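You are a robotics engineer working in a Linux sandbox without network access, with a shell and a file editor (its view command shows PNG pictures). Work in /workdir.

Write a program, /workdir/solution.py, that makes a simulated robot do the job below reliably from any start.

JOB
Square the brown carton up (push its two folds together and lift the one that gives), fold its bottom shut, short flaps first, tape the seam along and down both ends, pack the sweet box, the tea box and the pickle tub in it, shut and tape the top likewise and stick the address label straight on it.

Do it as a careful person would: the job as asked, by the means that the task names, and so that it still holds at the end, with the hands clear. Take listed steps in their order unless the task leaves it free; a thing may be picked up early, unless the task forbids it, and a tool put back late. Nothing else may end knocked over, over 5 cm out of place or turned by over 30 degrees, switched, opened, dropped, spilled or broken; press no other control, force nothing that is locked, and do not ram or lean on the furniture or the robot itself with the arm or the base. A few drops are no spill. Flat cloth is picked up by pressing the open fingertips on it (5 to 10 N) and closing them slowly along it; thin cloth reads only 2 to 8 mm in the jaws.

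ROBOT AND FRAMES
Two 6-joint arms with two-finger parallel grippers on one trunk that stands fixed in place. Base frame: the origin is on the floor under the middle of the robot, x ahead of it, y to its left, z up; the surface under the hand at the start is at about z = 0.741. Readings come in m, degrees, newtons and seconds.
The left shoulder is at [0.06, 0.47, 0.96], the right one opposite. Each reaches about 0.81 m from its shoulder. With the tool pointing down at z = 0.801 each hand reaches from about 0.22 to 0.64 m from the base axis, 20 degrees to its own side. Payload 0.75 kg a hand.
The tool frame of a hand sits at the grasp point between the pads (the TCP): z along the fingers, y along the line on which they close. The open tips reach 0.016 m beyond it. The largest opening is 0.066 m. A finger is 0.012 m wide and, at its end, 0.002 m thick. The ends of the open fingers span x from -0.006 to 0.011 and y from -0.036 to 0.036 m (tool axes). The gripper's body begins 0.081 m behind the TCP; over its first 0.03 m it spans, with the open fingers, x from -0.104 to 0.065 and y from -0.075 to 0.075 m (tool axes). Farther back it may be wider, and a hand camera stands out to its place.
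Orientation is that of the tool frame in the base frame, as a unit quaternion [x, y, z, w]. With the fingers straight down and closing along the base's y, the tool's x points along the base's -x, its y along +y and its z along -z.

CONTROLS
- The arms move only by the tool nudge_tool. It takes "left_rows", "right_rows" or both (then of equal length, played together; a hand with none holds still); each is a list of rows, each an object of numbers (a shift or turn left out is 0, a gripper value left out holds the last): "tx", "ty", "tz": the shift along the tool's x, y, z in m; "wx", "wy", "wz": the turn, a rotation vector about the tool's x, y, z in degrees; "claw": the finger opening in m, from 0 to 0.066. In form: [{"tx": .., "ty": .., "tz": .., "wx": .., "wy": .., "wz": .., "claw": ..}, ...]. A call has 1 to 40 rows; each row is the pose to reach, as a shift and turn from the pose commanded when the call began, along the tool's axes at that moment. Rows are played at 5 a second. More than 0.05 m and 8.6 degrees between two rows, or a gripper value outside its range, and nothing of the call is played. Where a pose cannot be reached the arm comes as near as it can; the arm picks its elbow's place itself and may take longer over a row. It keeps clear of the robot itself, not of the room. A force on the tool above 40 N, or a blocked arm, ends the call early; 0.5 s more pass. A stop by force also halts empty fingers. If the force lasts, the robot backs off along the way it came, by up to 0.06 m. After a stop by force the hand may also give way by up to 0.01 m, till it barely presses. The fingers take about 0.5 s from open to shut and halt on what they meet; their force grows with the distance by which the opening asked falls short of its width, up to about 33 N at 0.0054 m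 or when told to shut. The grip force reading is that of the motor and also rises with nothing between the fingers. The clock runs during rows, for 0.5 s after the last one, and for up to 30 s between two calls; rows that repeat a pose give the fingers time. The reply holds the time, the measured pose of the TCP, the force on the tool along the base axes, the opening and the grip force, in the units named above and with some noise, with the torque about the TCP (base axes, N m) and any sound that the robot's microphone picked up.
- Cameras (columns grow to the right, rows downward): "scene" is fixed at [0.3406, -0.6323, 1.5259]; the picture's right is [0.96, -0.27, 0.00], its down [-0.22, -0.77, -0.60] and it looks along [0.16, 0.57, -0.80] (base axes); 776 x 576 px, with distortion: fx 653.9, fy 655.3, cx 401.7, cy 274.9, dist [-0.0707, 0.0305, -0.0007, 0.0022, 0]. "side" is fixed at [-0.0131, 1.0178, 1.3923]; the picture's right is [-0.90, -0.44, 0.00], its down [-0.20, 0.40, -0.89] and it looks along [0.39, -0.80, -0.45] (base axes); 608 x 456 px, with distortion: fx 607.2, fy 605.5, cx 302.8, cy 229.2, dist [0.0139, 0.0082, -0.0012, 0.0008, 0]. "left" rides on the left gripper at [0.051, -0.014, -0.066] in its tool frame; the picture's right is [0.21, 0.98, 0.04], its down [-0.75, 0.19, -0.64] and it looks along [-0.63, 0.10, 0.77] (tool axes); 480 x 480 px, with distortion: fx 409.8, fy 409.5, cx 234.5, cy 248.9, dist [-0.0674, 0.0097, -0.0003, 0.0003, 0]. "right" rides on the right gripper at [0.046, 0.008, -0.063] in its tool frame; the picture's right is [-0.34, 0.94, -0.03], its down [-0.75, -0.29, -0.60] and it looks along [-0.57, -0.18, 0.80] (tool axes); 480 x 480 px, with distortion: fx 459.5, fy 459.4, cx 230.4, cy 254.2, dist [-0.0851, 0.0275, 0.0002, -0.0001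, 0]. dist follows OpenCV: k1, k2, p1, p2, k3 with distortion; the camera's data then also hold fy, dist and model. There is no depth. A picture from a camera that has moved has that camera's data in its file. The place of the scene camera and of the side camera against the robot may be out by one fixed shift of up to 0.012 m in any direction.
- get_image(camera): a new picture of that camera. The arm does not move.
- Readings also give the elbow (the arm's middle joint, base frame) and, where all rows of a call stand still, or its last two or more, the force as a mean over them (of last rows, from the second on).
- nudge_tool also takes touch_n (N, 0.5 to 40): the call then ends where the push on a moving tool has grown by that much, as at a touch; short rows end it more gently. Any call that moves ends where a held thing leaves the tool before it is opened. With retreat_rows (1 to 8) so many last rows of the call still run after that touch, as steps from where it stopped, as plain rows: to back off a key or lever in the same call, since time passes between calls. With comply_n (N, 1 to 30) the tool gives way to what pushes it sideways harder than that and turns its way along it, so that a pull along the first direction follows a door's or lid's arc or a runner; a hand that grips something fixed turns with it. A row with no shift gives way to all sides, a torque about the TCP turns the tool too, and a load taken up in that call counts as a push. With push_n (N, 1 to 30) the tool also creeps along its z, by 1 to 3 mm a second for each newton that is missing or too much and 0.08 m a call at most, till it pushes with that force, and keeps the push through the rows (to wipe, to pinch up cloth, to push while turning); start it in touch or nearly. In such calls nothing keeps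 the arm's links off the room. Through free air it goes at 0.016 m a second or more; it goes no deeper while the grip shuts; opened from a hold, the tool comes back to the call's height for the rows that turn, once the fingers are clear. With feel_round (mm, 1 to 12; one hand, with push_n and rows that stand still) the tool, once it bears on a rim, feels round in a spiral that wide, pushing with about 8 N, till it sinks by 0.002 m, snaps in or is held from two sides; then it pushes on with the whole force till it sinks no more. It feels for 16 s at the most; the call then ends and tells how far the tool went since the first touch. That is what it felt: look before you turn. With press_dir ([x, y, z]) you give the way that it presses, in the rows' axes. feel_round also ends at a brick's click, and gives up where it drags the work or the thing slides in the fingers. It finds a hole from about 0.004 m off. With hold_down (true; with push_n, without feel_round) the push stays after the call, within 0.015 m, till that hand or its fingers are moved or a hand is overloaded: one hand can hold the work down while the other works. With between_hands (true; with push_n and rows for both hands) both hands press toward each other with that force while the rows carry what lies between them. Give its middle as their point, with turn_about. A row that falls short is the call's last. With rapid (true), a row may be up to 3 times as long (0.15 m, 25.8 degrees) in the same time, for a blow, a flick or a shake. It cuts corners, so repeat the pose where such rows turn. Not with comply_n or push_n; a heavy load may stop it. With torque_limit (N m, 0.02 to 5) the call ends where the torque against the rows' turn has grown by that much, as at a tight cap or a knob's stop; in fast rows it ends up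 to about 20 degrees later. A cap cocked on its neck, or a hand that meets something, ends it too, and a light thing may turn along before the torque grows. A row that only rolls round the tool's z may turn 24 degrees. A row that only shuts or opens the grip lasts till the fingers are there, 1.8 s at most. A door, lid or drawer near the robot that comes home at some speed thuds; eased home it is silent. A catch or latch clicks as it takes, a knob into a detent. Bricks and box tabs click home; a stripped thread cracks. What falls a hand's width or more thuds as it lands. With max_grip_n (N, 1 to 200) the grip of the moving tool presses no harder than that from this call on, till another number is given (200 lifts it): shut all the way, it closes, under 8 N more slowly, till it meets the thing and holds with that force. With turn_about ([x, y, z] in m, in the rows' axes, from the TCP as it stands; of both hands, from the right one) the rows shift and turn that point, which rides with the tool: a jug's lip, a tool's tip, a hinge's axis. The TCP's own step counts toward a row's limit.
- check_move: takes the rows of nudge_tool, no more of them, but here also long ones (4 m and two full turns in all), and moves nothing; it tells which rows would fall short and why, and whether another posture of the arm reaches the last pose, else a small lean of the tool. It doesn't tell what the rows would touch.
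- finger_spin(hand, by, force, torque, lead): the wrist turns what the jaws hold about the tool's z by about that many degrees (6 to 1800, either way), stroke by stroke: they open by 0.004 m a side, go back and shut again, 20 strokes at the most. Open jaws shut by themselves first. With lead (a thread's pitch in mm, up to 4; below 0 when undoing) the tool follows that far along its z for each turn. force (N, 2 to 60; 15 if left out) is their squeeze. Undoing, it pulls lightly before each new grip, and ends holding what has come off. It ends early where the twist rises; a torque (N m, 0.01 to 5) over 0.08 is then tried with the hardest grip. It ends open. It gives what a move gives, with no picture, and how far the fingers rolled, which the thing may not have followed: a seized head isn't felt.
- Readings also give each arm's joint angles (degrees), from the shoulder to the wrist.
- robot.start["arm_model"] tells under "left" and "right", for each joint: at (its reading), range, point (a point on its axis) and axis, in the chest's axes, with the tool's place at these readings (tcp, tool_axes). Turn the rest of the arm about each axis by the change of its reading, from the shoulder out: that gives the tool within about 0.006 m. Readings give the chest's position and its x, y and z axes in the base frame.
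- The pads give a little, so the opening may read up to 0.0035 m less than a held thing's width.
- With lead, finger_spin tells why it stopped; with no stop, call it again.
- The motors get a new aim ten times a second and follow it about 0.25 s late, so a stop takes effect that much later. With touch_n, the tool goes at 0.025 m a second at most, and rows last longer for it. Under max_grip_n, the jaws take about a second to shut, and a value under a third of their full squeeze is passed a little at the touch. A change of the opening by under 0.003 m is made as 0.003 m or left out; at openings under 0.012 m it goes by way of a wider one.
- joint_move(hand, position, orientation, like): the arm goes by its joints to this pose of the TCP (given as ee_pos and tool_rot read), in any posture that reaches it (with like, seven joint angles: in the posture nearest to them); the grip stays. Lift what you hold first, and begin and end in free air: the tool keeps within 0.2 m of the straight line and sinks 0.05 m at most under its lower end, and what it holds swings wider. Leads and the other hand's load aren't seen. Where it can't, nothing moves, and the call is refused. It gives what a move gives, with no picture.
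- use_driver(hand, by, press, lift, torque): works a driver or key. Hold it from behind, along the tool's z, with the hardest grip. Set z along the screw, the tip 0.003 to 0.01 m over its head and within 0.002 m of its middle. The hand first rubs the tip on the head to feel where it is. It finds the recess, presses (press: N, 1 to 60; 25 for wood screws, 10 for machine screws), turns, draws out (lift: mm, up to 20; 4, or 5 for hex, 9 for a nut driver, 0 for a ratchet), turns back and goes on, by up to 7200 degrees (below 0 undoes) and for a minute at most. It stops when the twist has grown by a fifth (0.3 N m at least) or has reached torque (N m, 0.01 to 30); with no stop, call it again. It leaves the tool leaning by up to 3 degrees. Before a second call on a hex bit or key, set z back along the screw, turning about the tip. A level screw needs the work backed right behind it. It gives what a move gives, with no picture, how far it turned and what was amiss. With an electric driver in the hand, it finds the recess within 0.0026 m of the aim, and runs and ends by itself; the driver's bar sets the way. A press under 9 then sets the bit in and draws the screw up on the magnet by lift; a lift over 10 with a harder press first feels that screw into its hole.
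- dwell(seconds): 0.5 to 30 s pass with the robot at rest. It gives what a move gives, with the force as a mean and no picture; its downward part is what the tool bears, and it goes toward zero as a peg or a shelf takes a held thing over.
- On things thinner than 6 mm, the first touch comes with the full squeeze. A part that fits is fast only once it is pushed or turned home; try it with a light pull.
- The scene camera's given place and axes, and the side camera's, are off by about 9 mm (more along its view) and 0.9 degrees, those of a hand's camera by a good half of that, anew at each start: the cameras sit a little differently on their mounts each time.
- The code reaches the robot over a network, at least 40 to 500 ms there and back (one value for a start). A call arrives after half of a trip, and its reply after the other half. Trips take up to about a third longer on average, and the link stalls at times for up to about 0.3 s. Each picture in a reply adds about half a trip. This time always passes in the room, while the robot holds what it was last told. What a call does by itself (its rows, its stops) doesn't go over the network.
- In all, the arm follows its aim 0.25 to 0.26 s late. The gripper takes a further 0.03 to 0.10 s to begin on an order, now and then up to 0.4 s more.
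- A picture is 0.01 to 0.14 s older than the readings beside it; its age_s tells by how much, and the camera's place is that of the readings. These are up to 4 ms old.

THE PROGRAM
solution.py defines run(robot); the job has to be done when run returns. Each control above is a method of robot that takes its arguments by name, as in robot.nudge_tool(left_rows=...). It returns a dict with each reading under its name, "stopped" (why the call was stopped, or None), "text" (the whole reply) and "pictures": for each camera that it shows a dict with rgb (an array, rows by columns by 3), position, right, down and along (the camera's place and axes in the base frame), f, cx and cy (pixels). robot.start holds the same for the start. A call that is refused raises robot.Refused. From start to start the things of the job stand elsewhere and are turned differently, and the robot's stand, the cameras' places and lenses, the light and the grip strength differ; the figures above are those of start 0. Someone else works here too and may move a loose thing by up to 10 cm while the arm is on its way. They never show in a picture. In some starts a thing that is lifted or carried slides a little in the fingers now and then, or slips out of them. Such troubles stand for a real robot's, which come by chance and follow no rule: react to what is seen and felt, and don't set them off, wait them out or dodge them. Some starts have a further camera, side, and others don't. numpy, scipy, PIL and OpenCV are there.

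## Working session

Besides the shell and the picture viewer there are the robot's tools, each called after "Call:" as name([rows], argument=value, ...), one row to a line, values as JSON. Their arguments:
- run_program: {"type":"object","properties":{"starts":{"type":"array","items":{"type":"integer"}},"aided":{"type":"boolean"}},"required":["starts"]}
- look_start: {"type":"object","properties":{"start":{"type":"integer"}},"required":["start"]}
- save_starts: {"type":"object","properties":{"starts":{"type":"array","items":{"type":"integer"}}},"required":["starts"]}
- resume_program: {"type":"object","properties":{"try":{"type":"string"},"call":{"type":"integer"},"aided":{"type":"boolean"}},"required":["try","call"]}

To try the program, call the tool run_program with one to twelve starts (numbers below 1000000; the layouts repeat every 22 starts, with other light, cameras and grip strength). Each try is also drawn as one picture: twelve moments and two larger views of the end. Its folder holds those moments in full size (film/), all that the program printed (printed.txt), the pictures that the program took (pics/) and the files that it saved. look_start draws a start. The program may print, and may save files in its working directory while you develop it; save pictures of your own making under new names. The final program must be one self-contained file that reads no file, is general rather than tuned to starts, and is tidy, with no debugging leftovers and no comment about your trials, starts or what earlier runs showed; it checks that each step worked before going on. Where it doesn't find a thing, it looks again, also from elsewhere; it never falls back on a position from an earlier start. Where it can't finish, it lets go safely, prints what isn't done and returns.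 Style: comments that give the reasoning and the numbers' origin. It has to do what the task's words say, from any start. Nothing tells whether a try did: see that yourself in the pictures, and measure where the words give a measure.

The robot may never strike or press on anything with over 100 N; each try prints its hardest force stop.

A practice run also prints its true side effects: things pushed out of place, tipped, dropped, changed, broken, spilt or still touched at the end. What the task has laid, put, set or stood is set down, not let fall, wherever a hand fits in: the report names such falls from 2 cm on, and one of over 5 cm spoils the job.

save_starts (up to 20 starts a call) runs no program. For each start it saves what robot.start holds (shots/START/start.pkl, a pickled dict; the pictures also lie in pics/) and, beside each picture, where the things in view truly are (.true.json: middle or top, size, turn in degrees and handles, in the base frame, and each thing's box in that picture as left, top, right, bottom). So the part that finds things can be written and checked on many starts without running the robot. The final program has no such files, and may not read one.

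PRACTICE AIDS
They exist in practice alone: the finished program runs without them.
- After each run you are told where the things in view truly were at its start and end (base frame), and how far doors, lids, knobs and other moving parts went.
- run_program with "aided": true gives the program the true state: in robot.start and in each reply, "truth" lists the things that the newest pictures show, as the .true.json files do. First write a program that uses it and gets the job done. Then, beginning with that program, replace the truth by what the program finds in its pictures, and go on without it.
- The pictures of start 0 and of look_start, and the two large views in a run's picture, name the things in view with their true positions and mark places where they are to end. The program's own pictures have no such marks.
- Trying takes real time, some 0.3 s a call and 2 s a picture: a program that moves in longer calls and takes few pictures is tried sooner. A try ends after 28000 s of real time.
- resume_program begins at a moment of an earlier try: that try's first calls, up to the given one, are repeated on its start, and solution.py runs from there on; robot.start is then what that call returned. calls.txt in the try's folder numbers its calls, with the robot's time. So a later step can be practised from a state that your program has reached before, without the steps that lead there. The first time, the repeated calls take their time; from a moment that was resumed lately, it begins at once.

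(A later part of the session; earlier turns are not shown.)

```bash
cd /workdir && cat src/e_*.py
```

```text
# ======================================================================== finding the things

TABLE = .741                    # the table's height as the task gives it, until it has been measured
FLAT = Carton(Pose(UP * BOARD))
FLAT_TOP = FLAT.boxes(without=[FRONT, RIGHT, *itertools.product((FRONT, RIGHT), (BOTTOM, TOP))])

# How far the robot's readings are expected to be out, in the order of Arm.errors, and the scene camera's.
ARM_DOUBT = np.concatenate([np.radians([.6, .6, .6, 3, 3, 3]), [.003] * 3, np.radians([.5] * 3), [.005] * 3, np.radians([.4] * 3)])
SCENE_DOUBT = np.concatenate([[.01] * 3, np.radians([1] * 3)])
# Swerve, dip and roll of the views that calibrate an arm. They differ widely, so that each joint's error shows.
SURVEY = ((-25, 60, 40), (30, 42, 100), (0, 80, 160), (-45, 38, 200), (30, 50, 260), (-30, 60, 330))


def flat_top(x):
    """The upper layer of the flat carton; x is its place and turn, then its height and two tilts."""
    x = np.concatenate([x, [TABLE, 0, 0][len(x) - 3:]])
    pose = Pose((x[0], x[1], x[3]), rot(UP, x[2]) @ from_vec(np.radians([x[4], x[5], 0])))
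    return [b.moved(pose) for b in FLAT_TOP]


def flat_in_view(view, guess, counts):
    """Where the flat carton seems to lie to a camera that is not calibrated, and its edges there; or None."""
    spans = (.032, .032, 8)
    x = [*scan([view], flat_top, around(guess, spans, counts), spans), TABLE]
    x = search([view], flat_top, x, (.012, .012, 2, .024), 9)[0]
    x, share, edges = polish([view], flat_top, [*x, 0, 0], (.03, .03, 6, .03, 6, 6), reaches=(12, 8, 5, 3, 2))
    return (x[:3], edges[0]) if share > .45 else None


def calibrate(body, views, guess):
    """Fit the errors of both arms and of the cameras, so that all views show the same flat carton.

    Gives the carton's place and the views that agree with it, or None if too few do.
    """
    sightings = [s for view in views if view.arm and (s := flat_in_view(view, guess, (3, 3, 2)))]
    if len(sightings) < 6:
        return None
    needed = .7 * len(sightings)
    first = np.append(np.median([x for x, _ in sightings], axis=0), TABLE)
    # From afar a crease passes for an edge, so the scene camera searches less than a flap's length round.
    sightings += [s for view in views if not view.arm and (s := flat_in_view(view, first[:3], (1, 1, 1)))]
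    doubt = np.concatenate([ARM_DOUBT, ARM_DOUBT, SCENE_DOUBT, [.1, .1, 20, .01]])
    edges = [e for _, e in sightings]

    def shape(z):
        body.left.errors, body.right.errors, body.scene_errors, change = np.split(z * doubt, [18, 36, 42])
        for view in views:
            view.place()
        return flat_top(first + change)

    def misses(z):
        plates = shape(z)
        return np.concatenate([e.misses(plates) for e in edges] + [1.5 * z])

    z = np.zeros(len(doubt))
    for scale, reach in ((20, 0), (3, 0), (1, 6), (1, 3), (.7, 2)):
        z = np.clip(least_squares(misses, z, loss='soft_l1', f_scale=scale, max_nfev=6).x, -4, 4)
        if reach:
            plates = shape(z)
            edges = [Edges(view, plates, reach).match() for view in views]
    good = [e.view for e in edges if e.share(plates) > .45 and (e.view.arm or np.abs(z[36:42]).max() < 3.5)]
    counts = [sum(view.arm is arm for view in good) for arm in body.arms]
    return (first + (z * doubt)[42:], good) if min(counts) >= 3 and sum(counts) > needed else None


class Bench:
    """What is known of the table and of the things on it."""

    def __init__(self, body):
        self.body, self.sight, self.height, self.carton = body, Sight(body), TABLE, None
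        # The usual sizes; the true ones are measured.
        self.goods = [Packet('sweet box', 'pink', (.1, .055, .036)), Packet('tea box', 'green', (.081, .05, .04)),
                      Tub('pickle tub', 'yellow', (.056, .056, .043))]
        self.label = Label('address label', 'white', (.114, .076, .075))
        self.gun = Gun('tape gun', 'red', (.07, .06, .055))

    def enter(self, thing, pose):
        thing.pose = pose
        self.body.things[thing.name] = thing.boxes()

    def enter_carton(self, carton):
        self.carton = carton
        self.body.things['carton'] = carton.boxes()
        return carton

    def patches(self, thing, views, bar):
        """(view, outline, middle, area) of the patches that may belong to the thing."""
        top = self.height + thing.size[2]
        taken = self.body.solids(without=[name for name in self.body.things if name == thing.name or name not in ('leaflet', 'counter', 'tape gun')])
        return [(view, *patch) for view in views for patch in self.sight.patches(view, thing.colour, bar, top)
                if .15 < patch[2] / thing.area < 4.5 and taken.distance(np.array([[*patch[1], top]]))[0] > .005]

    def fit(self, thing, patches, guess, doubt):
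        """The pose near the guess (x, y, yaw) that explains the patches there, on how many whole outlines it rests, and a score."""
        def corners(x):
            return placed((x[0], x[1], self.height), x[2]) @ thing.corners(x[3:])

        radius = np.linalg.norm(thing.corners(thing.size)[:, :2], axis=1).max() + .01
        near = [patch for patch in patches if norm(patch[2] - guess[:2]) < radius]
        sightings = [(view, np.concatenate([patch[1] for patch in group])) for view, group in itertools.groupby(near, lambda patch: patch[0])]
        blinds = [b for name, boxes in self.body.things.items() if name not in (thing.name, 'table', 'counter') for b in boxes]
        while sightings:
            x, misses, seen = fit_outline(sightings, corners, thing.faint, [*guess, *thing.size], [*doubt, *[thing.size_doubt] * 3], blinds)
            if misses.max() < thing.roughness:
                return placed((x[0], x[1], self.height), x[2]), seen.sum(), seen @ (thing.roughness - misses + .0005)
            del sightings[misses.argmax()]
        return None, 0., 0.

    def spot(self, thing, views, bar=0):
        """Find the thing anywhere in the views and note its place; False if they do not show it well."""
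        patches = self.patches(thing, views, bar)

        def support(middle):
            return sum(max([min(area / thing.area, 1) for v, _, m, area in patches if v is view and norm(m - middle) < .04] + [0])
                       for view in views)

        fits, tried = [], []
        for middle in sorted((patch[2] for patch in patches), key=support, reverse=True):
            if len(tried) < 4 and all(norm(middle - m) > .04 for m in tried):
                tried.append(middle)
                fits += [self.fit(thing, patches, [*middle, yaw], (.1, .1, 200)) for yaw in np.arange(-60, min(thing.period - 60, 90), 60)]
        fits = [(score, pose) for pose, seen, score in fits if seen > .7]
        if fits:
            pose = max(fits, key=lambda fit: fit[0])[1]
            self.enter(thing, placed(pose.p, wrap(azimuth(pose.R[:, 0]), thing.period)))
        return bool(fits) or not bar and self.spot(thing, views, 1)

    def confirm(self, thing, view):
        """Whether a close view shows the thing about where it is thought to be. Its place is refined by that."""
        for bar in (0, 1):
            pose, seen, _ = self.fit(thing, self.patches(thing, [view], bar), [*thing.pose.p[:2], azimuth(thing.pose.R[:, 0])], (.01, .01, 5))
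            if seen > .05:
                self.enter(thing, pose)
                return True
        return False

    def lies_still(self, thing, view):
        """Whether a view from too near to show its outline has the thing's colour where its top should be."""
        return self.sight.share(view, thing.colour, thing.pose @ thing.top()) > .42

    def seek(self, thing, arm, views=()):
        """Look for the thing where it was last, then from higher up and all over the table."""
        if views and self.spot(thing, views):
            return
        views = []
        looks = [(arm, thing.pose @ thing.middle, *way) for way in ((.33, 0, 65), (.42, 25, 55))] if thing.pose else []
        for hand in (arm, self.body.other(arm)):
            looks += [(hand, np.array([x, y * SIDE[hand.hand], self.height]), .45, swerve, 60)
                      for x, y, swerve in ((.42, .2, -20), (.55, .1, 20), (.35, .05, 0), (.5, .4, 0), (.4, .6, 0))]
        for look in looks:
            with suppress(NoRoom):
                views = [self.sight.look(*look), *views[:1]]
                if self.spot(thing, views + self.sight.overview()):
                    return
        raise Failed(f'the {thing.name} is nowhere to be seen')

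    def review(self, arm):
        """Someone may have moved the goods. Those that the scene camera does not show in their places are looked for."""
        views = self.sight.overview()
        for good in self.goods:
            if not any(view.sees(good.pose @ good.top()).mean() > .5 and self.lies_still(good, view) for view in views):
                self.seek(good, arm)

    def gun_overturned(self, arm):
        """Find the gun after a fall. If it lies on its hub, it is entered by its handle as though it lay the right way up."""
        gun, sight = self.gun, self.sight
        with suppress(Failed):
            self.seek(gun, arm)
            if sight.share(sight.look(arm, gun.pose @ gun.hub, .3, dip=75), gun.colour, gun.pose @ disc(gun.hub, .025)) > .75:
                return False
        handle = Handle(gun.name, gun.colour, (.12, .018, .043))
        handle.pose = gun.pose
        self.seek(handle, arm)
        view = sight.look(arm, handle.pose.p, .33, dip=75)

        def warmth(pose):
            """Beyond one end of the handle there is wood, beyond the other the gun's steel side."""
            return np.nan_to_num(sight.tones(view, pose @ disc(np.array([.005, -.017, .055]), .012))[:, 1:], nan=.2).sum()

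        self.enter(gun, min((handle.pose @ placed((0, 0, 0), turn) @ Pose((.093, .017, 0)) for turn in (0, 180)), key=warmth))
        return True

    def track(self, views, shift=.015, corners=None, flaps=None):
        """Fit the carton's place to the views; also its corner, within (least, most), and some flaps, each near one of its given angles."""
        last, flaps = self.carton, flaps or {}
        unsure = [4 + list(last.flaps).index(key) for key in flaps]
        sure = [k for k in range(12) if k not in unsure]

        def carton_at(x):
            carton = last.at(last.pose, x[3])
            carton.pose = carton.pose.shifted(level(last.middle - carton.middle)).turned(UP, x[2], last.middle).shifted([x[0], x[1], x[4]])
            carton.flaps.update(zip(flaps, x[5:]))
            return carton

        def shape(x):
            return carton_at(x).boxes()

        def ranked(seeds, spans, count, only):
            return [x for x, _ in sorted((search(views, shape, x, spans, count, only=only) for x in seeds), key=lambda found: -found[1])]

        def refined(x, only):
            x = ranked([x], .35 * spans, 7, only)[0]
            for k, angles in enumerate(flaps.values()):
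                swing = np.eye(len(x))[5 + k]
                found = [search(views, shape, x + swing * (angle - angles[0]), 9 * swing, 11, only=[unsure[k]]) for angle in angles]
                # A flap that is seen edge on gives no evidence, so the first angle holds unless another is clearly better.
                x = max(found, key=lambda fit: fit[1] + 8 * (fit is found[0]))[0]
            return polish(views, shape, x, [*spans[:4], .002] + [5] * len(flaps), reaches=(5, 3, 2))[:2]

        low, high = corners or (last.corner, last.corner)
        x = np.array([0, 0, 0, (low + high) / 2, 0, *(angles[0] for angles in flaps.values())])
        spans = np.array([.016, .016, 7, min(8, (high - low) / 2), 0] + [0] * len(flaps))
        n = int(np.ceil(shift / .016))
        seeds = around(x, spans, [n, n, min(n, 3), int((high - low) / 16.1) + 1] + [1] * (len(x) - 4))
        x, share = max((refined(x, only) for only in [None] + [sure] * bool(flaps) for x in ranked(seeds, spans, 7, only)[:3]), key=lambda fit: fit[1])
        self.share = share
        return self.enter_carton(carton_at(x)) if share > .33 else None

    def watch(self, arms, shift=.015, corners=None, flaps=None):
        """Find the carton with the scene camera and those of the given arms; failing that, from other sides and farther round."""
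        for distance, swerve, dip in ((.36, 0, 55), (.42, 30, 50), (.5, -20, 60)):
            views = []
            for arm in arms:
                with suppress(NoRoom):
                    views.append(self.sight.look(arm, self.carton.middle + .02 * UP, distance, swerve, dip))
            if self.track(views + self.sight.overview(), shift, corners, flaps):
                return self.carton
            shift = min(4 * shift, .11)
        raise Failed('the carton is not to be seen as it should be')

    def shows_bare(self, views, normal, spots):
        """Whether one of the spots, in the lid's axes, looks like the card beside it in each view. Tape is yellower, or it shines."""
        lid = self.carton.lid
        rows, seen = [lid @ (spots + EY * y) for y in (0, -.05, .05)], [np.full(len(spots), np.nan)]
        for view in views:
            if unit(view.pose.p - rows[0].mean(0)) @ lid.R @ normal > .2:
                on, *beside = (self.sight.tones(view, row) for row in rows)
                yellower, lighter = np.fmax(*((on - card)[:, 1:].sum(1) for card in beside)), np.fmin(*((on - card)[:, 0] for card in beside))
                seen.append(np.fmax(yellower + np.maximum(lighter, 0), lighter / 2))
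        # Bare card varies by up to 0.05; tape gives 0.6, and still 0.12 where a sheen cancels its colour.
        return (np.fmax.reduce(seen) < .09).any()

    def taped(self):
        """Whether no bare spot is to be seen along the seam or down its ends, if need be from a second side."""
        faces, views = [(UP, block(np.linspace(-.09, .09, 13), (0,), (BOARD / 2 + .001,)))], []
        faces += [(end * EX, block((end * (END + .001),), (0,), (-.013, -.02, -.027, -.034))) for end in (-1, 1)]
        for distance, turn, dip in ((.3, 0, 42), (.24, -25, 58)):
            for arm, end, swerve in ((self.body.left, -1, 15), (self.body.right, 1, -55)):
                with suppress(NoRoom):
                    views.append(self.sight.look(arm, self.carton.lid @ [end * .08, 0, -.01], distance, swerve + turn, dip))
            if not any(self.shows_bare(views, *face) for face in faces):
                return True
        return False

    def find_roller(self, view, guess):
        """The middle of the gun's roller near the guess, both in the lid's axes, from a view along the seam; or None.

        The tape runs down round the roller, so it shows as an orange band with a square lower end.
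        """
        steps = np.arange(-60, 61) * .001
        tones = view.tones_at(view.pixels(self.carton.lid @ (guess + block((0,), steps, steps)))) - self.sight.casts[view.arm] - CARD_TONE
        orange = np.nan_to_num(np.sign(tones[:, 1:].sum(1) - .28)).reshape(len(steps), -1).astype(np.float32)
        orange = cv2.morphologyEx(orange, cv2.MORPH_CLOSE, np.ones((1, 9)))     # across the roller's highlight
        wide, high, rim = 51, round(2000 * ROLLER_RADIUS), 6       # mm
        band = np.pad(np.ones((wide, high), np.float32), ((rim, rim), (rim, 0)), constant_values=-1)
        _, match, _, (z, y) = cv2.minMaxLoc(cv2.matchTemplate(orange, band, cv2.TM_CCORR) / band.size)
        return guess + [0, steps[y + rim + wide // 2], steps[z + rim + high // 2]] if match > .5 else None

    def packed(self, good):
        """Whether the good is seen in the carton. The camera stands a little aside, since from straight above a lid may shine."""
        lid, middle = self.carton.lid, good.pose @ good.middle
        view = self.sight.look(self.body.left, middle - np.copysign(.06, (lid.inv() @ middle)[0] + .02) * lid.R[:, 0], .3, 0, 84)
        return any(self.carton.covers(patch[2]) for bar in (0, 1) for patch in self.patches(good, [view], bar))

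    def labelled(self):
        """Whether white is seen where the label should lie, clear of the tape, which may shine."""
        points = self.carton.lid @ block(np.linspace(-.04, .04, 9), LABEL_SIDE + np.linspace(0, .025, 4), (BOARD / 2,))
        return self.sight.share(self.sight.look(self.body.right, points.mean(0), .3, 0, 65), self.label.colour, points) > .4

    def find_flat(self):
        """A first, rough sight of the flat carton."""
        middle = np.array([.43, -.16, TABLE])
        for arm, distance in ((None, 0), (self.body.right, .55), (self.body.left, .55), (self.body.right, .45)):
            with suppress(NoRoom):
                view = self.sight.look(arm, middle - .06 * EY, distance, 0, 70) if arm else self.sight.picture()
                if sighting := flat_in_view(view, [*middle[:2], -90], (6, 7, 5)):
                    return sighting[0]
        raise Failed('the carton is nowhere to be seen')

    def survey(self):
        """Look at the flat carton from many sides, calibrate the robot on it, and find everything else."""
        body, sight = self.body, self.sight
        # Until the things are known, the hands keep above the low ones and before the leaflet.
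        body.things = {'table': [Box(Pose(), (.15, 1.2), (-1, 1), (.6, .84))], 'leaflet': [Box(Pose(), (.5, 1.2), (-1, .1), (.6, 1.02))]}
        for attempt in range(3):
            overviews, guess, views = [sight.picture()], self.find_flat(), []
            middle = placed((*guess[:2], TABLE), guess[2]) @ [WIDTH / 2, 0, 0]
            body.things['leaflet'] = [Box(Pose(), (middle[0] + .17, 1.2), (-1, .1), (.6, 1.02))]
            for arm, targets in ((body.left, [(.42, .3, TABLE)]), (body.right, [middle - .33 * EY])):
                with suppress(NoRoom):
                    overviews += [sight.look(arm, np.array(target), .5, 0, 75) for target in targets]
            for arm in (body.right, body.left):
                overviews.append(sight.picture())
                for swerve, dip, roll in SURVEY[::1 if arm.q[5] > 0 else -1]:
                    with suppress(NoRoom):
                        views.append(sight.look(arm, middle, .38 + .03 * attempt, swerve, dip, roll))
                with suppress(NoRoom):
                    overviews.append(sight.look(arm, middle + [.03, .3 * SIDE[arm.hand], 0], .48, 0, 62))
            views += [view for view in overviews if not view.arm] + [sight.picture()]
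            if calibrated := calibrate(body, views, guess):
                return self.find_things(*calibrated, overviews)
        raise Failed('the pictures of the flat carton do not agree')

    def find_things(self, x, good, overviews):
        body, sight = self.body, self.sight
        for arm in body.arms:
            arm.take_stock()
        views = list(dict.fromkeys(good + [view for view in overviews if any(view.arm is other.arm for other in good)]))
        for view in views:
            view.place()
        self.height = x[3]
        self.enter_carton(Carton(placed((x[0], x[1], x[3] + BOARD), x[2])))
        sight.learn_casts(views, np.concatenate([b.pose @ (block((-.6, 0, .6), (-.6, 0, .6), (1,)) * b.half) for b in flat_top(x)]))
        self.find_table(views)
        self.find_leaflet(views, x)
        self.seek(self.gun, body.right, views)
        for thing in (self.label, *self.goods):
            self.seek(thing, body.left, views)
        self.find_room(views)

    def find_room(self, views):
        """Note the places where goods can wait: on the table, and on the counter beside it where that is seen to be bare."""
        cell, shape, views = .01, (50, 42), [view for view in views if view.arm]
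        for target, roll in (((.22, .12, 0), 180), ((.1, .25, 0), 110), ((.28, .28, 0), 250)):
            with suppress(NoRoom):
                views.append(self.sight.look(self.body.left, self.table @ target, .45, 0, 75, roll))
        corner = self.table @ Pose((0, .025, 0))
        grid = corner @ (block(*map(range, shape), (0,)) * cell)
        seen, bare = np.zeros((2, *shape), np.uint8)
        for view in views:
            light = np.where(view.sees(grid, margin=0), view.tones_at(view.pixels(grid))[:, 0], 0).reshape(shape).astype(np.float32)
            least, most = (limit(light, np.ones((3, 3))) for limit in (cv2.erode, cv2.dilate))
            seen |= least > 0
            bare |= (least > 4.1) & (most - least < .15)
        clutter = cv2.connectedComponentsWithStats(seen & ~bare)[2][1:, :4] * cell
        self.body.things['counter'] = [Box(corner, (x, x + deep), (y, y + wide), (0, .05)) for y, x, wide, deep in clutter]
        self.places = np.concatenate([self.table @ block(np.arange(.05, .4, .025), np.arange(-.5, -.05, .025), (0,)),
                                      grid[cv2.erode(bare, np.ones((13, 13)), borderValue=0).ravel() > 0][::5]])

    def find_table(self, views):
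        """Its near left corner: the one that takes in the most wood and the least else."""
        grid = block(np.arange(.1, .7, .008), np.arange(-.28, .65, .008), (self.height,))
        gaps = Solids(self.carton.boxes()).distance(grid)
        # Most of what lies round the carton is wood. The floor and the counter are less than half as warm as that.
        warmth = np.array([self.sight.tones(view, grid)[:, 1:].sum(1) for view in views])
        warmth /= np.nanmedian(warmth[:, (gaps > .01) & (gaps < .06) & (grid[:, 0] > self.carton.middle[0] - .05)])
        wood = np.clip(np.nansum(np.sign(warmth - .5) + .2, axis=0), -2, 2) * (gaps > .005)
        lines, corners = np.arange(-1, 1, .004), []
        for yaw in range(-25, 26):
            x, y, _ = (grid @ rot(UP, yaw)).T
            within = np.histogram2d(-x, y, lines, weights=wood)[0].cumsum(0).cumsum(1)
            i, k = np.unravel_index(within.argmax(), within.shape)
            corners.append((within.max(), yaw, -lines[i + 1], lines[k + 1]))
        _, yaw, x, y = max(corners)
        self.table = placed((0, 0, self.height), yaw) @ Pose((x, y, 0))
        top = self.table @ block(np.arange(.02, .45, .013), np.arange(-.5, -.02, .03), (0,))
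        self.sight.wood = np.nanpercentile([self.sight.tones(view, top)[:, 2] for view in views], 96)
        self.body.things['table'] = [Box(Pose(), (.1, 1.3), (-1.2, 1), (.6, self.height))]
        # Things lie on the counter to the left, too.
        self.body.things['counter'] = [Box(self.table, (0, .7), (-.01, .5), (0, .055))]

    def find_leaflet(self, views, flat):
        """It stands behind the carton."""
        spans = (.03, .03, 5, 0)
        x = scan(views, leaflet_sheet, around([flat[0] + .25, flat[1] - .09, 0, self.height], spans, (5, 8, 5, 1)), spans, pale)
        x = polish(views, leaflet_sheet, x, spans, pale)[0]
        foot = placed((x[0], x[1], self.height), x[2])
        self.body.things['leaflet'] = [Box(foot @ Pose(R=rot(EY, -62)), (0, .3), (-.212, .212), (-.16, .002))]
```

```bash
cd /workdir && cat src/f_*.py
```

```text
# ======================================================================== the moves

CARD = ('carton',)
FRONT_TIP, REAR_TIP = np.array([.010, 0, .0155]), np.array([-.001, 0, .0155])     # corners of the fingers' ends


def lifted(pose, height):
    return pose.shifted(UP * height)


def outer_tip(R, outward):
    """The end of that open finger which lies toward `outward`."""
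    return TIP + EY * OPEN / 2 * np.sign(R[:, 1] @ outward)


# ------------------------------------------------------------------------ squaring up

FLAT_MIDDLE = Pose((WIDTH / 2, 0, -BOARD))


def sliding(flat, spot):
    """The flat carton's poses on its way to lie with its middle on the spot."""
    return [(flat.pose @ FLAT_MIDDLE).toward(spot, t) @ FLAT_MIDDLE.inv() for t in np.linspace(0, 1, 5)]


def lies_at(flat, spot):
    here = flat.pose @ FLAT_MIDDLE
    return norm(spot.p - here.p) < .015 and spot.angle_to(here) < 5


def dragging(flat, spot, hand):
    """Fingertips, pressed on both ends of the flat carton, take it along."""
    options, over = [], .03 + WIDTH * sind(flat.corner)
    for across, dip, roll in itertools.product((0, -.1, .1), (80, 70, 62, 55), (180, 90, -90)):
        points = [pose @ [WIDTH / 2 - SIDE[hand] * .155, across, .005] for pose in sliding(flat, spot)]
        way = [with_tip(point, pointing(point - shoulder(hand), dip, roll)) for point in points]
        options.append((abs(across) * .05 - dip * 4e-4, [lifted(way[0], over), *way, lifted(way[-1], over)]))
    return Move(hand, 0., options, CARD, ['table'])


def stopping(flat):
    """The left fingertips stand on the table before the left fold; if the hand has to swerve, only one of them meets it."""
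    along, options = unit(level(flat.pose.R[:, 0])), []
    for dip, swerve, (roll, tip) in itertools.product((68, 60, 54), (0, 25, -25), ((0, FRONT_TIP), (180, REAR_TIP))):
        R = pointing(rot(UP, swerve) @ along, dip, roll)
        stop = with_tip(flat.edge(0) - BOARD * along + .001 * UP, R, tip + (outer_tip(R, along) - TIP) * bool(swerve))
        options.append(((68 - dip) * 5e-4 + abs(swerve) * 4e-4, [lifted(stop, .04), stop]))
    return Move('left', OPEN, options, CARD, ['table'])


GIVING = ((2, 16), (8, 16), (16, 15), (26, 10), (38, 6), (50, 4), (60, 4))       # the corner, and the push on the fold there


def popping(flat):
    """The right fingertips push the right fold toward the left one and take it up in its arc."""
    along = unit(level(flat.pose.R[:, 0]))
    folds = [flat.at(flat.pose, corner).edge(2) - BOARD * along for corner, _ in GIVING]
    options = []
    for dip, roll, tip in ((76, 0, FRONT_TIP), (68, 0, FRONT_TIP), (82, 0, FRONT_TIP), (73, 180, REAR_TIP), (62, 180, REAR_TIP)):
        way = [with_tip(fold, pointing(-along, dip, roll), tip) for fold in [folds[0] + .022 * along, *folds]]
        options.append((abs(dip - 76) * 4e-4 + roll * 2e-5, [lifted(way[0], .03), *way], tip))
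    return Move('right', OPEN, options, CARD, ['table'])


GIVEN = 9.              # from this corner on, the carton has given
OPENED = 18.            # the corner to which it then springs back as a rule
SQUARISH = 58.          # from this corner on, a short flap goes in between the long ones
CREASED = 14.           # and leaning in by so much, it keeps the tube square
OVERBENT = 168.         # aimed at this corner, the soft arms bend the tube to about 135 degrees; it springs back to 75


def bent(spot, corner):
    """The standing tube with that corner, its diagonal from fold to fold kept along the spot's x."""
    skew = azimuth([LENGTH + WIDTH * cosd(corner), WIDTH * sind(corner)])
    return standing(spot @ placed((np.interp(corner, [OPENED, 93], [.05, 0]), 0, .006), -skew), corner)


def holding_tube(spot, roll, slant):
    """The right hand's hold on the back bottom flap, in that flap's axes. It slants so as to reach farther."""
    flap = bent(spot, OPENED).flap(BACK, BOTTOM)
    return flap.inv() @ Pose(flap @ [0, .063, 0], pointing(-flap.R[:, 2], 90, roll) @ rot(EY, -slant * np.sign(roll)))


def marching(tube, spot, corner):
    """The tube, upright and just off the table, on its way from its own place to the spot."""
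    here = standing(placed([*tube.middle[:2], spot.p[2] + .006], azimuth(tube.pose.R[:, 0])), corner)
    return [here.at(lifted(here.pose.toward(bent(spot, corner).pose, t), .014)) for t in np.linspace(0, 1, 4)]


def raising(tube, spot, first=OPENED):
    """The right hand takes the tube by its back bottom flap, stands it on the spot and follows its bending from the corner `first` on."""
    options = []
    for roll, slant, dip in itertools.product((90, -90), (35, 50, 20, 0), (35, 45)):
        hold = holding_tube(spot, roll, slant)
        way = [bent(spot, corner).flap(BACK, BOTTOM) @ hold for corner in np.linspace(first, OVERBENT, 6)]
        if tube:
            flap, march = tube.flap(BACK, BOTTOM), [shape.flap(BACK, BOTTOM) @ hold for shape in marching(tube, spot, first)]
            # The gripper is too wide to come level to a flap so near the table as that of the lying tube.
            take = flap @ hold if tube.stands else Pose(flap @ [0, .063, -.003], pointing(tube.pose.R[:, 1], dip, roll) @ rot(EY, -slant * np.sign(roll)))
            rise = [Pose(take.p + (march[0].p - take.p) * [t, t, sind(90 * t)], take.toward(march[0], t).R) for t in np.arange(0, 1, .2)]
            way = [take.shifted(height * UP - .035 * tube.pose.R[:, 1]) for height in (.06, 0)] + rise + march + way
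        options.append((abs(slant - 35) * 3e-4 + (dip - 35) * 8e-4, way, hold))
    return Move('right', .04, options, CARD)


def rearing(tube, spot):
    """Where the trunk bars the way to that flap, the hand first takes the lying tube by its right fold and stands it on the spot."""
    flat, along, options = tube.at(tube.pose, FLAT.corner), unit(level(tube.pose.R[:, 0])), []
    march = [shape.pose for shape in marching(flat, spot, flat.corner)]
    for roll, slant, dip in itertools.product((90, -90), (30, 45, 15, 0), (27, 35)):
        take, pinch, hold = (Pose(point - .015 * along, pointing(-along, angle, roll) @ rot(EY, slant * np.sign(roll)))
                             for point, angle in ((tube.edge(2) - .002 * UP, dip), (flat.edge(2) + .07 * UP, 14), (flat.edge(2), 0)))
        way = [pose @ flat.pose.inv() @ hold for pose in (lifted(flat.pose, .14), *march, lifted(march[-1], -.021))]
        options.append((abs(slant - 30) * 2e-4 + dip * 4e-4,
                        [take.shifted(.04 * along + height * UP) for height in (.05, 0)] + [take, pinch, *way, way[-1].back(.07)]))
    return Move('right', .046, options, CARD)


def pushing_wall(tube, dip, roll, gap=0.):
    """Shut fingers on the left wall, near the left fold, pointing at the other fold but for 15 degrees."""
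    return with_tip(tube.wall(LEFT) @ [.05, -.015, -BOARD - gap], pointing(rot(UP, -15) @ (tube.edge(2) - tube.edge(0)), dip, roll))


def bending(spot, corner=OPENED):
    options = []
    for dip, roll in itertools.product((14, 25), (0, 180)):
        way = [pushing_wall(bent(spot, c), dip, roll) for c in np.linspace(corner, OVERBENT, 6)]
        options.append((dip * 2e-4 + roll * 1e-5, [pushing_wall(bent(spot, corner), dip, roll, .045), *way], (dip, roll)))
    return Move('left', 0., options, CARD)


def travelling(carton, goal, swerve):
    """The standing carton on its way to be `goal`. It turns about its middle, whose way bulges that far toward the robot."""
    start, end = (Pose(c.middle, c.pose.R) for c in (carton, goal))
    return [carton.at(start.toward(end, t).shifted(-swerve * sind(180 * t) * EX) @ start.inv() @ carton.pose) for t in np.linspace(0, 1, 7)]


def carrying(stages):
    """A hand takes the open carton through its stages by an upright flap. The tube is lifted; on its taped bottom the carton slides."""
    carton, options = stages[0], []
    hand, walls, lift = ('right', (FRONT, BACK), .014) if carton.upper == BOTTOM else ('left', (LEFT,), 0)
    for (k, wall), roll, slant in itertools.product(enumerate(walls), (90, -90), (0, 20, -20, 35, -35)):
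        flap = carton.flap(wall, carton.upper)
        hold = carton.pose.inv() @ Pose(flap @ [0, .058, 0], pointing(flap.R[:, 2], 90, roll) @ rot(EY, slant))
        take, *_, leave = way = [stage.pose @ hold for stage in stages]
        options.append((k * .004 + abs(slant) * 2e-4, [lifted(take, .045), take, *(lifted(pose, lift) for pose in way), leave, lifted(leave, .045)]))
    return Move(hand, .03, options, CARD)


# ------------------------------------------------------------------------ folding flaps
# A flap is named by `side`, the unit vector from the lid's middle to its wall, in the lid's axes.

DOWN = 90.                  # a shut flap's angle
FOLD = np.linspace(0, DOWN, 10)
SPRING = 42.                # degrees by which a crease springs back


def is_short(side):
    return abs(side[0]) > .5


def on_flap(lid, side, angle, out, along=0.):
    """The point on the flap's outer face that lies `out` from its crease."""
    crease = side * (LENGTH + BOARD) / 2 - UP * BOARD + EY * along if is_short(side) else side * (WIDTH + BOARD) / 2 + EX * along
    return lid @ (crease + out * (cosd(angle) * UP - sind(angle) * side) + BOARD / 2 * (cosd(angle) * side + sind(angle) * UP))


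def folding_force(lid, side, angle, out, rest=0.):
    """What bends the flap so far. A short crease gives at 0.3 to 0.4 N m: after 10 degrees when new, later once it has been bent."""
    torque = (.3 + .1 * abs(angle) / 90) * (1 if is_short(side) else LENGTH / WIDTH)
    share = np.clip((angle - rest) / (SPRING + 10 if abs(rest) > 15 else 10), -1, 1)
    return -torque * share / out * lid.R @ (cosd(angle) * side + sind(angle) * UP)


def closing_force(lid, side, angle, out, rest):
    """The same for a push from outside, which meets the flap only where that stands."""
    return folding_force(lid, side, max(angle, rest), out, rest)


def creasing(lid):
    """The left hand folds the near short flap of the tube that the right hand holds. Its two fingers square the tube."""
    options = []
    for dip, roll in itertools.product((32, 40), (0, 180)):
        way = [with_tip(on_flap(lid, -EX, f, np.interp(f, [0, 90], [.062, .052]), .01), pointing(lid.R[:, 0], dip, roll)) for f in FOLD]
        options.append((dip * 3e-4, [way[0].shifted(-.045 * lid.R[:, 0]), *way]))
    return Move('left', OPEN, options, CARD)


def near_short(lid):
    options = []
    for dip, swerve in itertools.product((35, 42), (0, -12)):
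        way = [with_tip(on_flap(lid, -EX, f, .052, -.008), lid.R @ pointing(heading(swerve), dip, 180), FRONT_TIP - .002 * EX) for f in FOLD]
        options.append((dip * 4e-4 - swerve * 4e-4, [way[0].shifted(-.025 * lid.R[:, 0]), *way]))
    return Move('left', .03, options, CARD)


def far_short(lid):
    """One open finger draws the far short flap down; then each finger stands on one of the short flaps."""
    options = []
    for dip, swerve in itertools.product((76, 70, 64), (0, 10, -10)):
        R = lid.R @ pointing(heading(90 + swerve), dip)
        way = [with_tip(on_flap(lid, EX, f, np.interp(f, [0, 90], [.062, .069]), -.016 + (76 - dip) * .001), R, outer_tip(R, lid.R[:, 0]))
               for f in FOLD[:-1]]
        span = with_tip(lid @ [0, -.016 + (76 - dip) * .0005, -BOARD / 2], R)
        options.append(((76 - dip) * 8e-4 + abs(swerve) * 4e-4, [way[0].shifted(lid.R @ [.02, 0, .04]), *way, span]))
    return Move('right', OPEN, options, CARD)


def wrung(rest):
    """The angle to which a flap that stood at `rest` springs back when it has been wrung."""
    return np.interp(rest, [-45, 0, 35], [5, 20, 35])


def wringing(lid, rest):
    """The left jaws take the far long flap by its end and turn it inward. A push on the upright flap would slide the carton away."""
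    crease, options = EY * (WIDTH + BOARD) / 2, []
    for dip, roll in itertools.product((25, 32, 18), (180, 0)):
        upright = with_tip(crease + [-.065, 0, .035], pointing(EX, dip, roll))
        way = [lid @ upright.turned(EX, f, crease) for f in (*np.linspace(rest, 57, 8), wrung(rest) + 8)]
        options.append((abs(dip - 25) * 4e-4 - roll * 2e-5, [way[0].back(.06), *way, way[-1].back(.06)]))
    return Move('left', .036, options, CARD)


def long_fold(rest):
    """Angles and distances from the crease at which to push a long flap. While it leans outward, only its edge can be reached."""
    angles = np.linspace(rest, 90, 12)
    return list(zip(angles, np.interp(angles, [-25, 0, 40, 90], [.07, .06, .06, .054])))


def far_long(lid, rest):
    options = []
    for dip, swerve in itertools.product((58, 52), (0, -10)):
        way = [with_tip(on_flap(lid, EY, f, out, -.075), lid.R @ pointing(heading(swerve - 20 * cosd(f)), dip - 12 * cosd(f), 180), FRONT_TIP)
               for f, out in long_fold(rest)]
        options.append(((58 - dip) * 1e-3 - swerve * 6e-4, [way[0].shifted(.022 * lid.R[:, 1]), *way]))
    return Move('left', 0., options, CARD)


def near_long(lid, rest):
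    """The hand swerves as the flap goes down, so that its rail passes that of the left hand."""
    options = []
    for along, dip, swerve in itertools.product((-.035, -.015), (55, 49, 60), (26, 14)):
        way = [with_tip(on_flap(lid, -EY, f, out, along) + lid.R @ [0, np.interp(f, [-45, 0], [-.006, 0]), np.interp(f, [60, 90], [0, .003])],
                        lid.R @ pointing(heading(90 + np.interp(f, [-20, 70], [0, swerve])), np.interp(f, [-45, 0, 90], [35, dip - 8, dip])))
               for f, out in long_fold(rest)]
        options.append((along * .2 + abs(dip - 55) * 2e-4 - swerve * 3e-4, [way[0].shifted(-.022 * lid.R[:, 1]), *way]))
    return Move('right', 0., options, CARD)


SPLAY = np.arange(20, -81, -10.)


def splayed(spot):
    carton = standing(spot, upper=TOP)
    carton.flaps.update({(FRONT, TOP): -45., (BACK, TOP): -45.})
    return carton


def splaying(lid, hand):
    """Shut fingers hook a long flap outward."""
    side, options = EY * SIDE[hand], []
    for swerve, dip, roll in itertools.product((0, 20, 40, -20), (68, 58), (0, 180)):
        R = lid.R @ pointing(rot(UP, swerve * SIDE[hand]) @ -side, dip, roll)
        way = [with_tip(on_flap(lid, side, f, .058) - .006 * lid.R @ (cosd(f) * side + sind(f) * UP), R) for f in SPLAY]
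        options.append((abs(swerve) * 1e-4 + roll * 1e-5 - dip * 5e-4, [lifted(way[0], .05), *way]))
    return Move(hand, 0., options, CARD)


def pressing_lid(lid, hand, x, y, opening, dips, swerves=(0, 20, 40, -20), rolls=(0, 180), above=.035):
    """Both fingertips on the shut lid; with no swerve, from the hand's own side."""
    presses = [(abs(swerve - swerves[0]) * 1e-4 + roll * 2e-5 + k * .003,
                with_tip(lid @ [x, y, BOARD / 2], lid.R @ pointing(heading(SIDE[hand] * (swerve - 90)), dip, roll)))
               for swerve in swerves for roll in rolls for k, dip in enumerate(dips)]
    return Move(hand, opening, [(cost, [lifted(press, above), press]) for cost, press in presses], CARD)


# ------------------------------------------------------------------------ taping

# In the gun's axes: the middle of its roller, and the hand's hold. The hand slants so far along the
# handle that this rests against it before the gun's half kilogram has turned it by 2 degrees between the pads.
ROLLER, ROLLER_RADIUS = np.array([.140, -.049, .029]), .012
GUN_HOLD = Pose((-.036, -.017, .020), pointing(EX, 42))
HANDLE = .022                       # its width in the jaws
WALL, ROOF = END + ROLLER_RADIUS, BOARD / 2 + ROLLER_RADIUS     # the roller's middle when it runs on an end wall, and on the lid
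HOVER = .075, ROOF + .026           # where it is held over the seam for the left hand's camera
HANG = np.array([0, .0095, -.0035])     # by so much it hangs beside its reading there, as a rule
TAIL = .048                         # the leaflet shows the tape about 5 cm down the ends


def taking_gun(pose):
    hold = pose @ GUN_HOLD
    return Move('right', .04, [(0, [lifted(hold.back(.07), .05), hold.back(.04), hold, lifted(hold.back(.03), .04)])], ['tape gun'], ['table'], least=.002)


def shifting_gun(pose, goal):
    """The hand takes the handle from above and slides the gun over the table."""
    options = []
    for dip, roll, x, askew in itertools.product((80, 70, 95, 110, 50), (180, 0), (-.085, -.06), (0, 20, -20)):
        way = [pose.toward(goal, t) @ Pose((x, -.017, .031), pointing(heading(askew * (t == 0)), dip, roll)) for t in (0, .35, .7, 1)]
        if dip > 60 or not roll:
            options.append((abs(dip - 80) * 2e-4 + x * .1 + abs(askew) * 5e-4, [lifted(way[0], .06), *way, lifted(way[-1], .05)]))
    return Move('right', .048, options, ['tape gun'], ['table'])


def righting_gun(pose, goal):
    """Lifted by the end of its handle, the overturned gun swings in the jaws and hangs. It is turned round and laid down over its nose."""
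    options, butt, length = [], np.array([-.12, -.017, .03]), .275
    arc = [goal @ Pose(butt * [1, 1, cosd(a)] + [length * (1 - cosd(a)), 0, length * sind(a)], pointing(EX, 70 - a / 4)) for a in range(90, -1, -10)]
    for dip, askew, spin in itertools.product((85, 70, 100, 115), (0, 20, -20), (180, -180)):
        take = pose @ Pose(butt, pointing(heading(askew), dip, 180))
        hang = Pose(goal @ [-.04, 0, length + .03], pose.R @ pointing(heading(askew), 90, 180))
        spin += wrap(azimuth(goal.R[:, 0]) - azimuth(pose.R[:, 0]) - askew, 360)
        options.append((abs(dip - 85) * 2e-4 + abs(askew) * 5e-4,
                        [lifted(take, .06), take, *(hang.turned(UP, spin * t, hang.p) for t in np.linspace(0, 1, 5)), lifted(arc[0], .02), *arc, lifted(arc[-1], .05)]))
    return Move('right', .055, options, ['tape gun'], ['table'])


def rolling(lid, x, z, slope):
    """The hand's pose with the roller at (x, z) over the seam. At slope 0 the gun points along the seam, at 90 down."""
    R = axes_zx(-lid.R[:, 1], lid.R @ [cosd(slope), 0, -sind(slope)])
    # The tape sticks only within 15 mm of the seam. Till it has run on the lid for a while, the gun hangs so in the jaws
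    # that the roller is 9 mm too far left; and under the push on the far wall, the soft wrist swings it 6 mm farther.
    return Pose(lid @ [x, np.interp(x, [-.07, .03, END, WALL], [-.002, -.009, -.009, -.015]), z] - R @ ROLLER, R) @ GUN_HOLD


def taping(lid, gun):
    """`far` and `near` are the gun's slopes low on the end walls. On the near one, the blade cuts from about 30 degrees on."""
    options = [((108 - far) * 4e-4 + near * 1.5e-3, [rolling(lid, *at) for at in (
        (WALL + .016, HOVER[1] + .005, 84), (WALL + .02, -TAIL - .006, far), (WALL, -TAIL, far), (WALL, 0, far), (WALL, ROOF + .012, 90), (END, ROOF, 85), (.04, ROOF, 85),
        (-.078, ROOF, 60), (-END, ROOF, 38), (-WALL, 0, near - 5), (-WALL, -.038, near), (-WALL, -.038, 55), (-WALL - .03, -.035, 55))], far, near)
        for far in (108, 100, 94) for near in (19, 22, 25)]
    return Move('right', .022, options, CARD, load=gun.boxes(GUN_HOLD.inv()))


def spanning(lid):
    """A finger on each long flap. They come from so high that they also shut flaps that have sprung up again."""
    return pressing_lid(lid, 'left', -.075, 0, .048, (58, 52), (90, 80), (180,), .07)


def steadying(lid):
    return pressing_lid(lid, 'left', 0, .055, .05, (52, 45))


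# ------------------------------------------------------------------------ turning over

def axle_way(start, goal):
    """The poses of the axle about which the carton is turned over; with each, how far it has rolled and the right hand's dip."""
    below, above = start.lid.shifted(-UP * (CREASE[FRONT] + .01)), goal.lid.shifted(-UP * (CREASE[FRONT] - .01))
    high = below.toward(above, .5)
    high = lifted(high, below.p[2] + .1 - high.p[2])
    return ([(below, 0, 10), (lifted(below, .03), 0, 4), (lifted(below, .08), 0, 0)] + [(high, roll, 0) for roll in range(0, 181, 15)]
            + [(lifted(above, height), 180, dip) for height, dip in ((.1, 0), (.05, 0), (.012, 8), (-.002, 10))])


def tumbling(start, goal):
    """The carton's shapes as it is turned over, whichever way round. At the end it may lag by 15 degrees."""
    way = axle_way(start, goal)
    return [start.at(axle @ Pose(R=rot(EY, sense * min(roll, 165))) @ way[0][0].inv() @ start.pose) for axle, roll, _ in way[3:] for sense in (1, -1)]


def turning(start, goal, hand):
    """The hands squeeze the long walls, lift the carton, roll it over and set it down.

    The shut left fingers are only a pivot. The open right ones turn the carton, and they
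    hold it by friction only while they stand nearly square to the wall.
    """
    stages = axle_way(start, goal)
    if hand == 'left':
        manners = [((swerve + dip) * 5e-4, [pointing(heading(swerve - 90), dip, 180)] * len(stages)) for swerve in (18, 30, 42) for dip in (18, 28)]
    else:
        manners = [(abs(first) * 2e-4, [rot(EX, -dip) @ rot(EY, first + way_round * roll) @ pointing(EY, 0) for _, roll, dip in stages])
                   for way_round in (1, -1) for first in (0, 20, -20)]
    options = []
    for cost, turns in manners:
        way = [with_tip(axle @ (EY * SIDE[hand] * (WIDTH / 2 + BOARD + .001)), axle.R @ R) for (axle, _, _), R in zip(stages, turns)]
        options.append((cost, [way[0].back(.025), *way, way[-1].back(.025)], [-SIDE[hand] * axle.R[:, 1] for axle, _, _ in stages]))
    return Move(hand, 0. if hand == 'left' else OPEN, options, CARD)


# ------------------------------------------------------------------------ goods and label

GENTLE = 10.                            # N: holds the goods, and light cartons bear it
TAKING_DIPS = (75, 62, 50, 40)          # the flatter the hand, the farther it reaches
LEANS = (0, 10, -10, 18, -18)


def good_hold(good, dip):
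    """The hand's hold in the axes of a packet or tub: across its width, the camera toward the arm."""
    return with_tip(UP * (good.size[2] - .019) + EX * .012 * cosd(dip), pointing(EX, dip, 180))


def alike(good, pose):
    """All poses in which the thing looks as it does in this one."""
    return [pose @ placed((0, 0, 0), turn) for turn in np.arange(0, 360, good.period)]


def taking(good, pose, hand, dip, leans=(0,)):
    """The hand comes from a little way back, where its camera sees the whole thing. It may lean away from a neighbour."""
    options = []
    for same, lean in itertools.product(alike(good, pose), leans):
        hold = same @ good_hold(good, dip).turned(EX, lean, UP * (good.size[2] - .019))
        options.append((abs(lean) * .002, [lifted(hold, .07).shifted(-.04 * (sind(dip) + cosd(dip)) * same.R[:, 0]), lifted(hold, .035), hold]))
    return Move(hand, OPEN, options, [good.name], ['table'], least=0.)


def packing(lid, good, place, dips=(78, 72, 66), least=-.006):
    """Place -1 and 1 are the carton's ends, 0 its middle. The goods go along the right wall, which leaves room for the camera.

    The gripper is nearly as wide as the carton is long, so it leans to set a packet down at an end, on its inner edge first.
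    It may brush the flaps, which yield.
    """
    options = []
    for dip, play, lean in itertools.product(dips, (.007, .016, .028), (20, 24) if place else (0,)):
        floor = lid @ [place * (.038 + good.size[1] / 2), (good.size[0] - WIDTH) / 2 + play, BOARD * (.5 + abs(place)) - 2 * CREASE[FRONT]]
        low = (placed(floor, azimuth(-lid.R[:, 1])) @ good_hold(good, dip)).turned(lid.R[:, 1], -place * lean, floor - lid.R[:, 0] * place * good.size[1] / 2)
        over = low.shifted(lid.R @ [-place * .012, .006, .06])
        options.append((lean * 2e-4 - dip * 2e-4, [over.shifted(lid.R @ [-place * .02, .02, .13]), over, low], dip))
    return Move('left', good.size[1], options, [good.name], ['table'], least=least)


PINCH = .016            # how far the fingers reach over the label's free end
LABEL_SIDE = .03        # the leaflet shows it beside the seam, lengthwise


def label_axes(pitch, swerve, roll):
    """Tool axes, in the label's, with the jaws' faces parallel to its width."""
    return rot(EY, pitch) @ pointing(heading(swerve), 0, roll)


def laying_label(lid, swerve, roll):
    """The label's far end touches down first; the hand then swings down about it, and at last slides off its near end."""
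    points = [np.array([.057 - .096 * cosd(up), LABEL_SIDE, .004 + .096 * sind(up)]) for up in (43, 33, 23, 13, 3)]
    points = [points[0] + .04 * UP, *points, points[-1] + [-.035, 0, .007], points[-1] + [-.055, 0, .035]]
    options = [(abs(pitch - 30) * 4e-4, [lid @ with_tip(point, label_axes(pitch, swerve, roll)) for point in points]) for pitch in (30, 36)]
    return Move('left', 0., options, touches=CARD)


def taking_label(label, lid, can):
    """The jaws close on the label's free end, from above and below, and peel it off backward and upward.

    They come to it askew if need be, but only in a manner in which they `can` lay it on the lid.
    """
    options = []
    manners = [manner for manner in itertools.product(range(-60, 61, 15), (90, -90)) if can(laying_label(lid, *manner))]
    for pitch, (swerve, roll) in itertools.product((15, 25, 33), manners):
        pinch = label.pose @ with_tip(np.array([PINCH - label.size[0] / 2, 0, label.size[2]]), label_axes(pitch, swerve, roll))
        out = -label.pose.R[:, 0]
        options.append((pitch * 3e-4 + abs(swerve) * 4e-4, [pinch.shifted(.025 * out), pinch, pinch.shifted(.03 * out + .04 * UP)], swerve, roll))
    return Move('left', .024, options, touches=[label.name], least=.006)
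```

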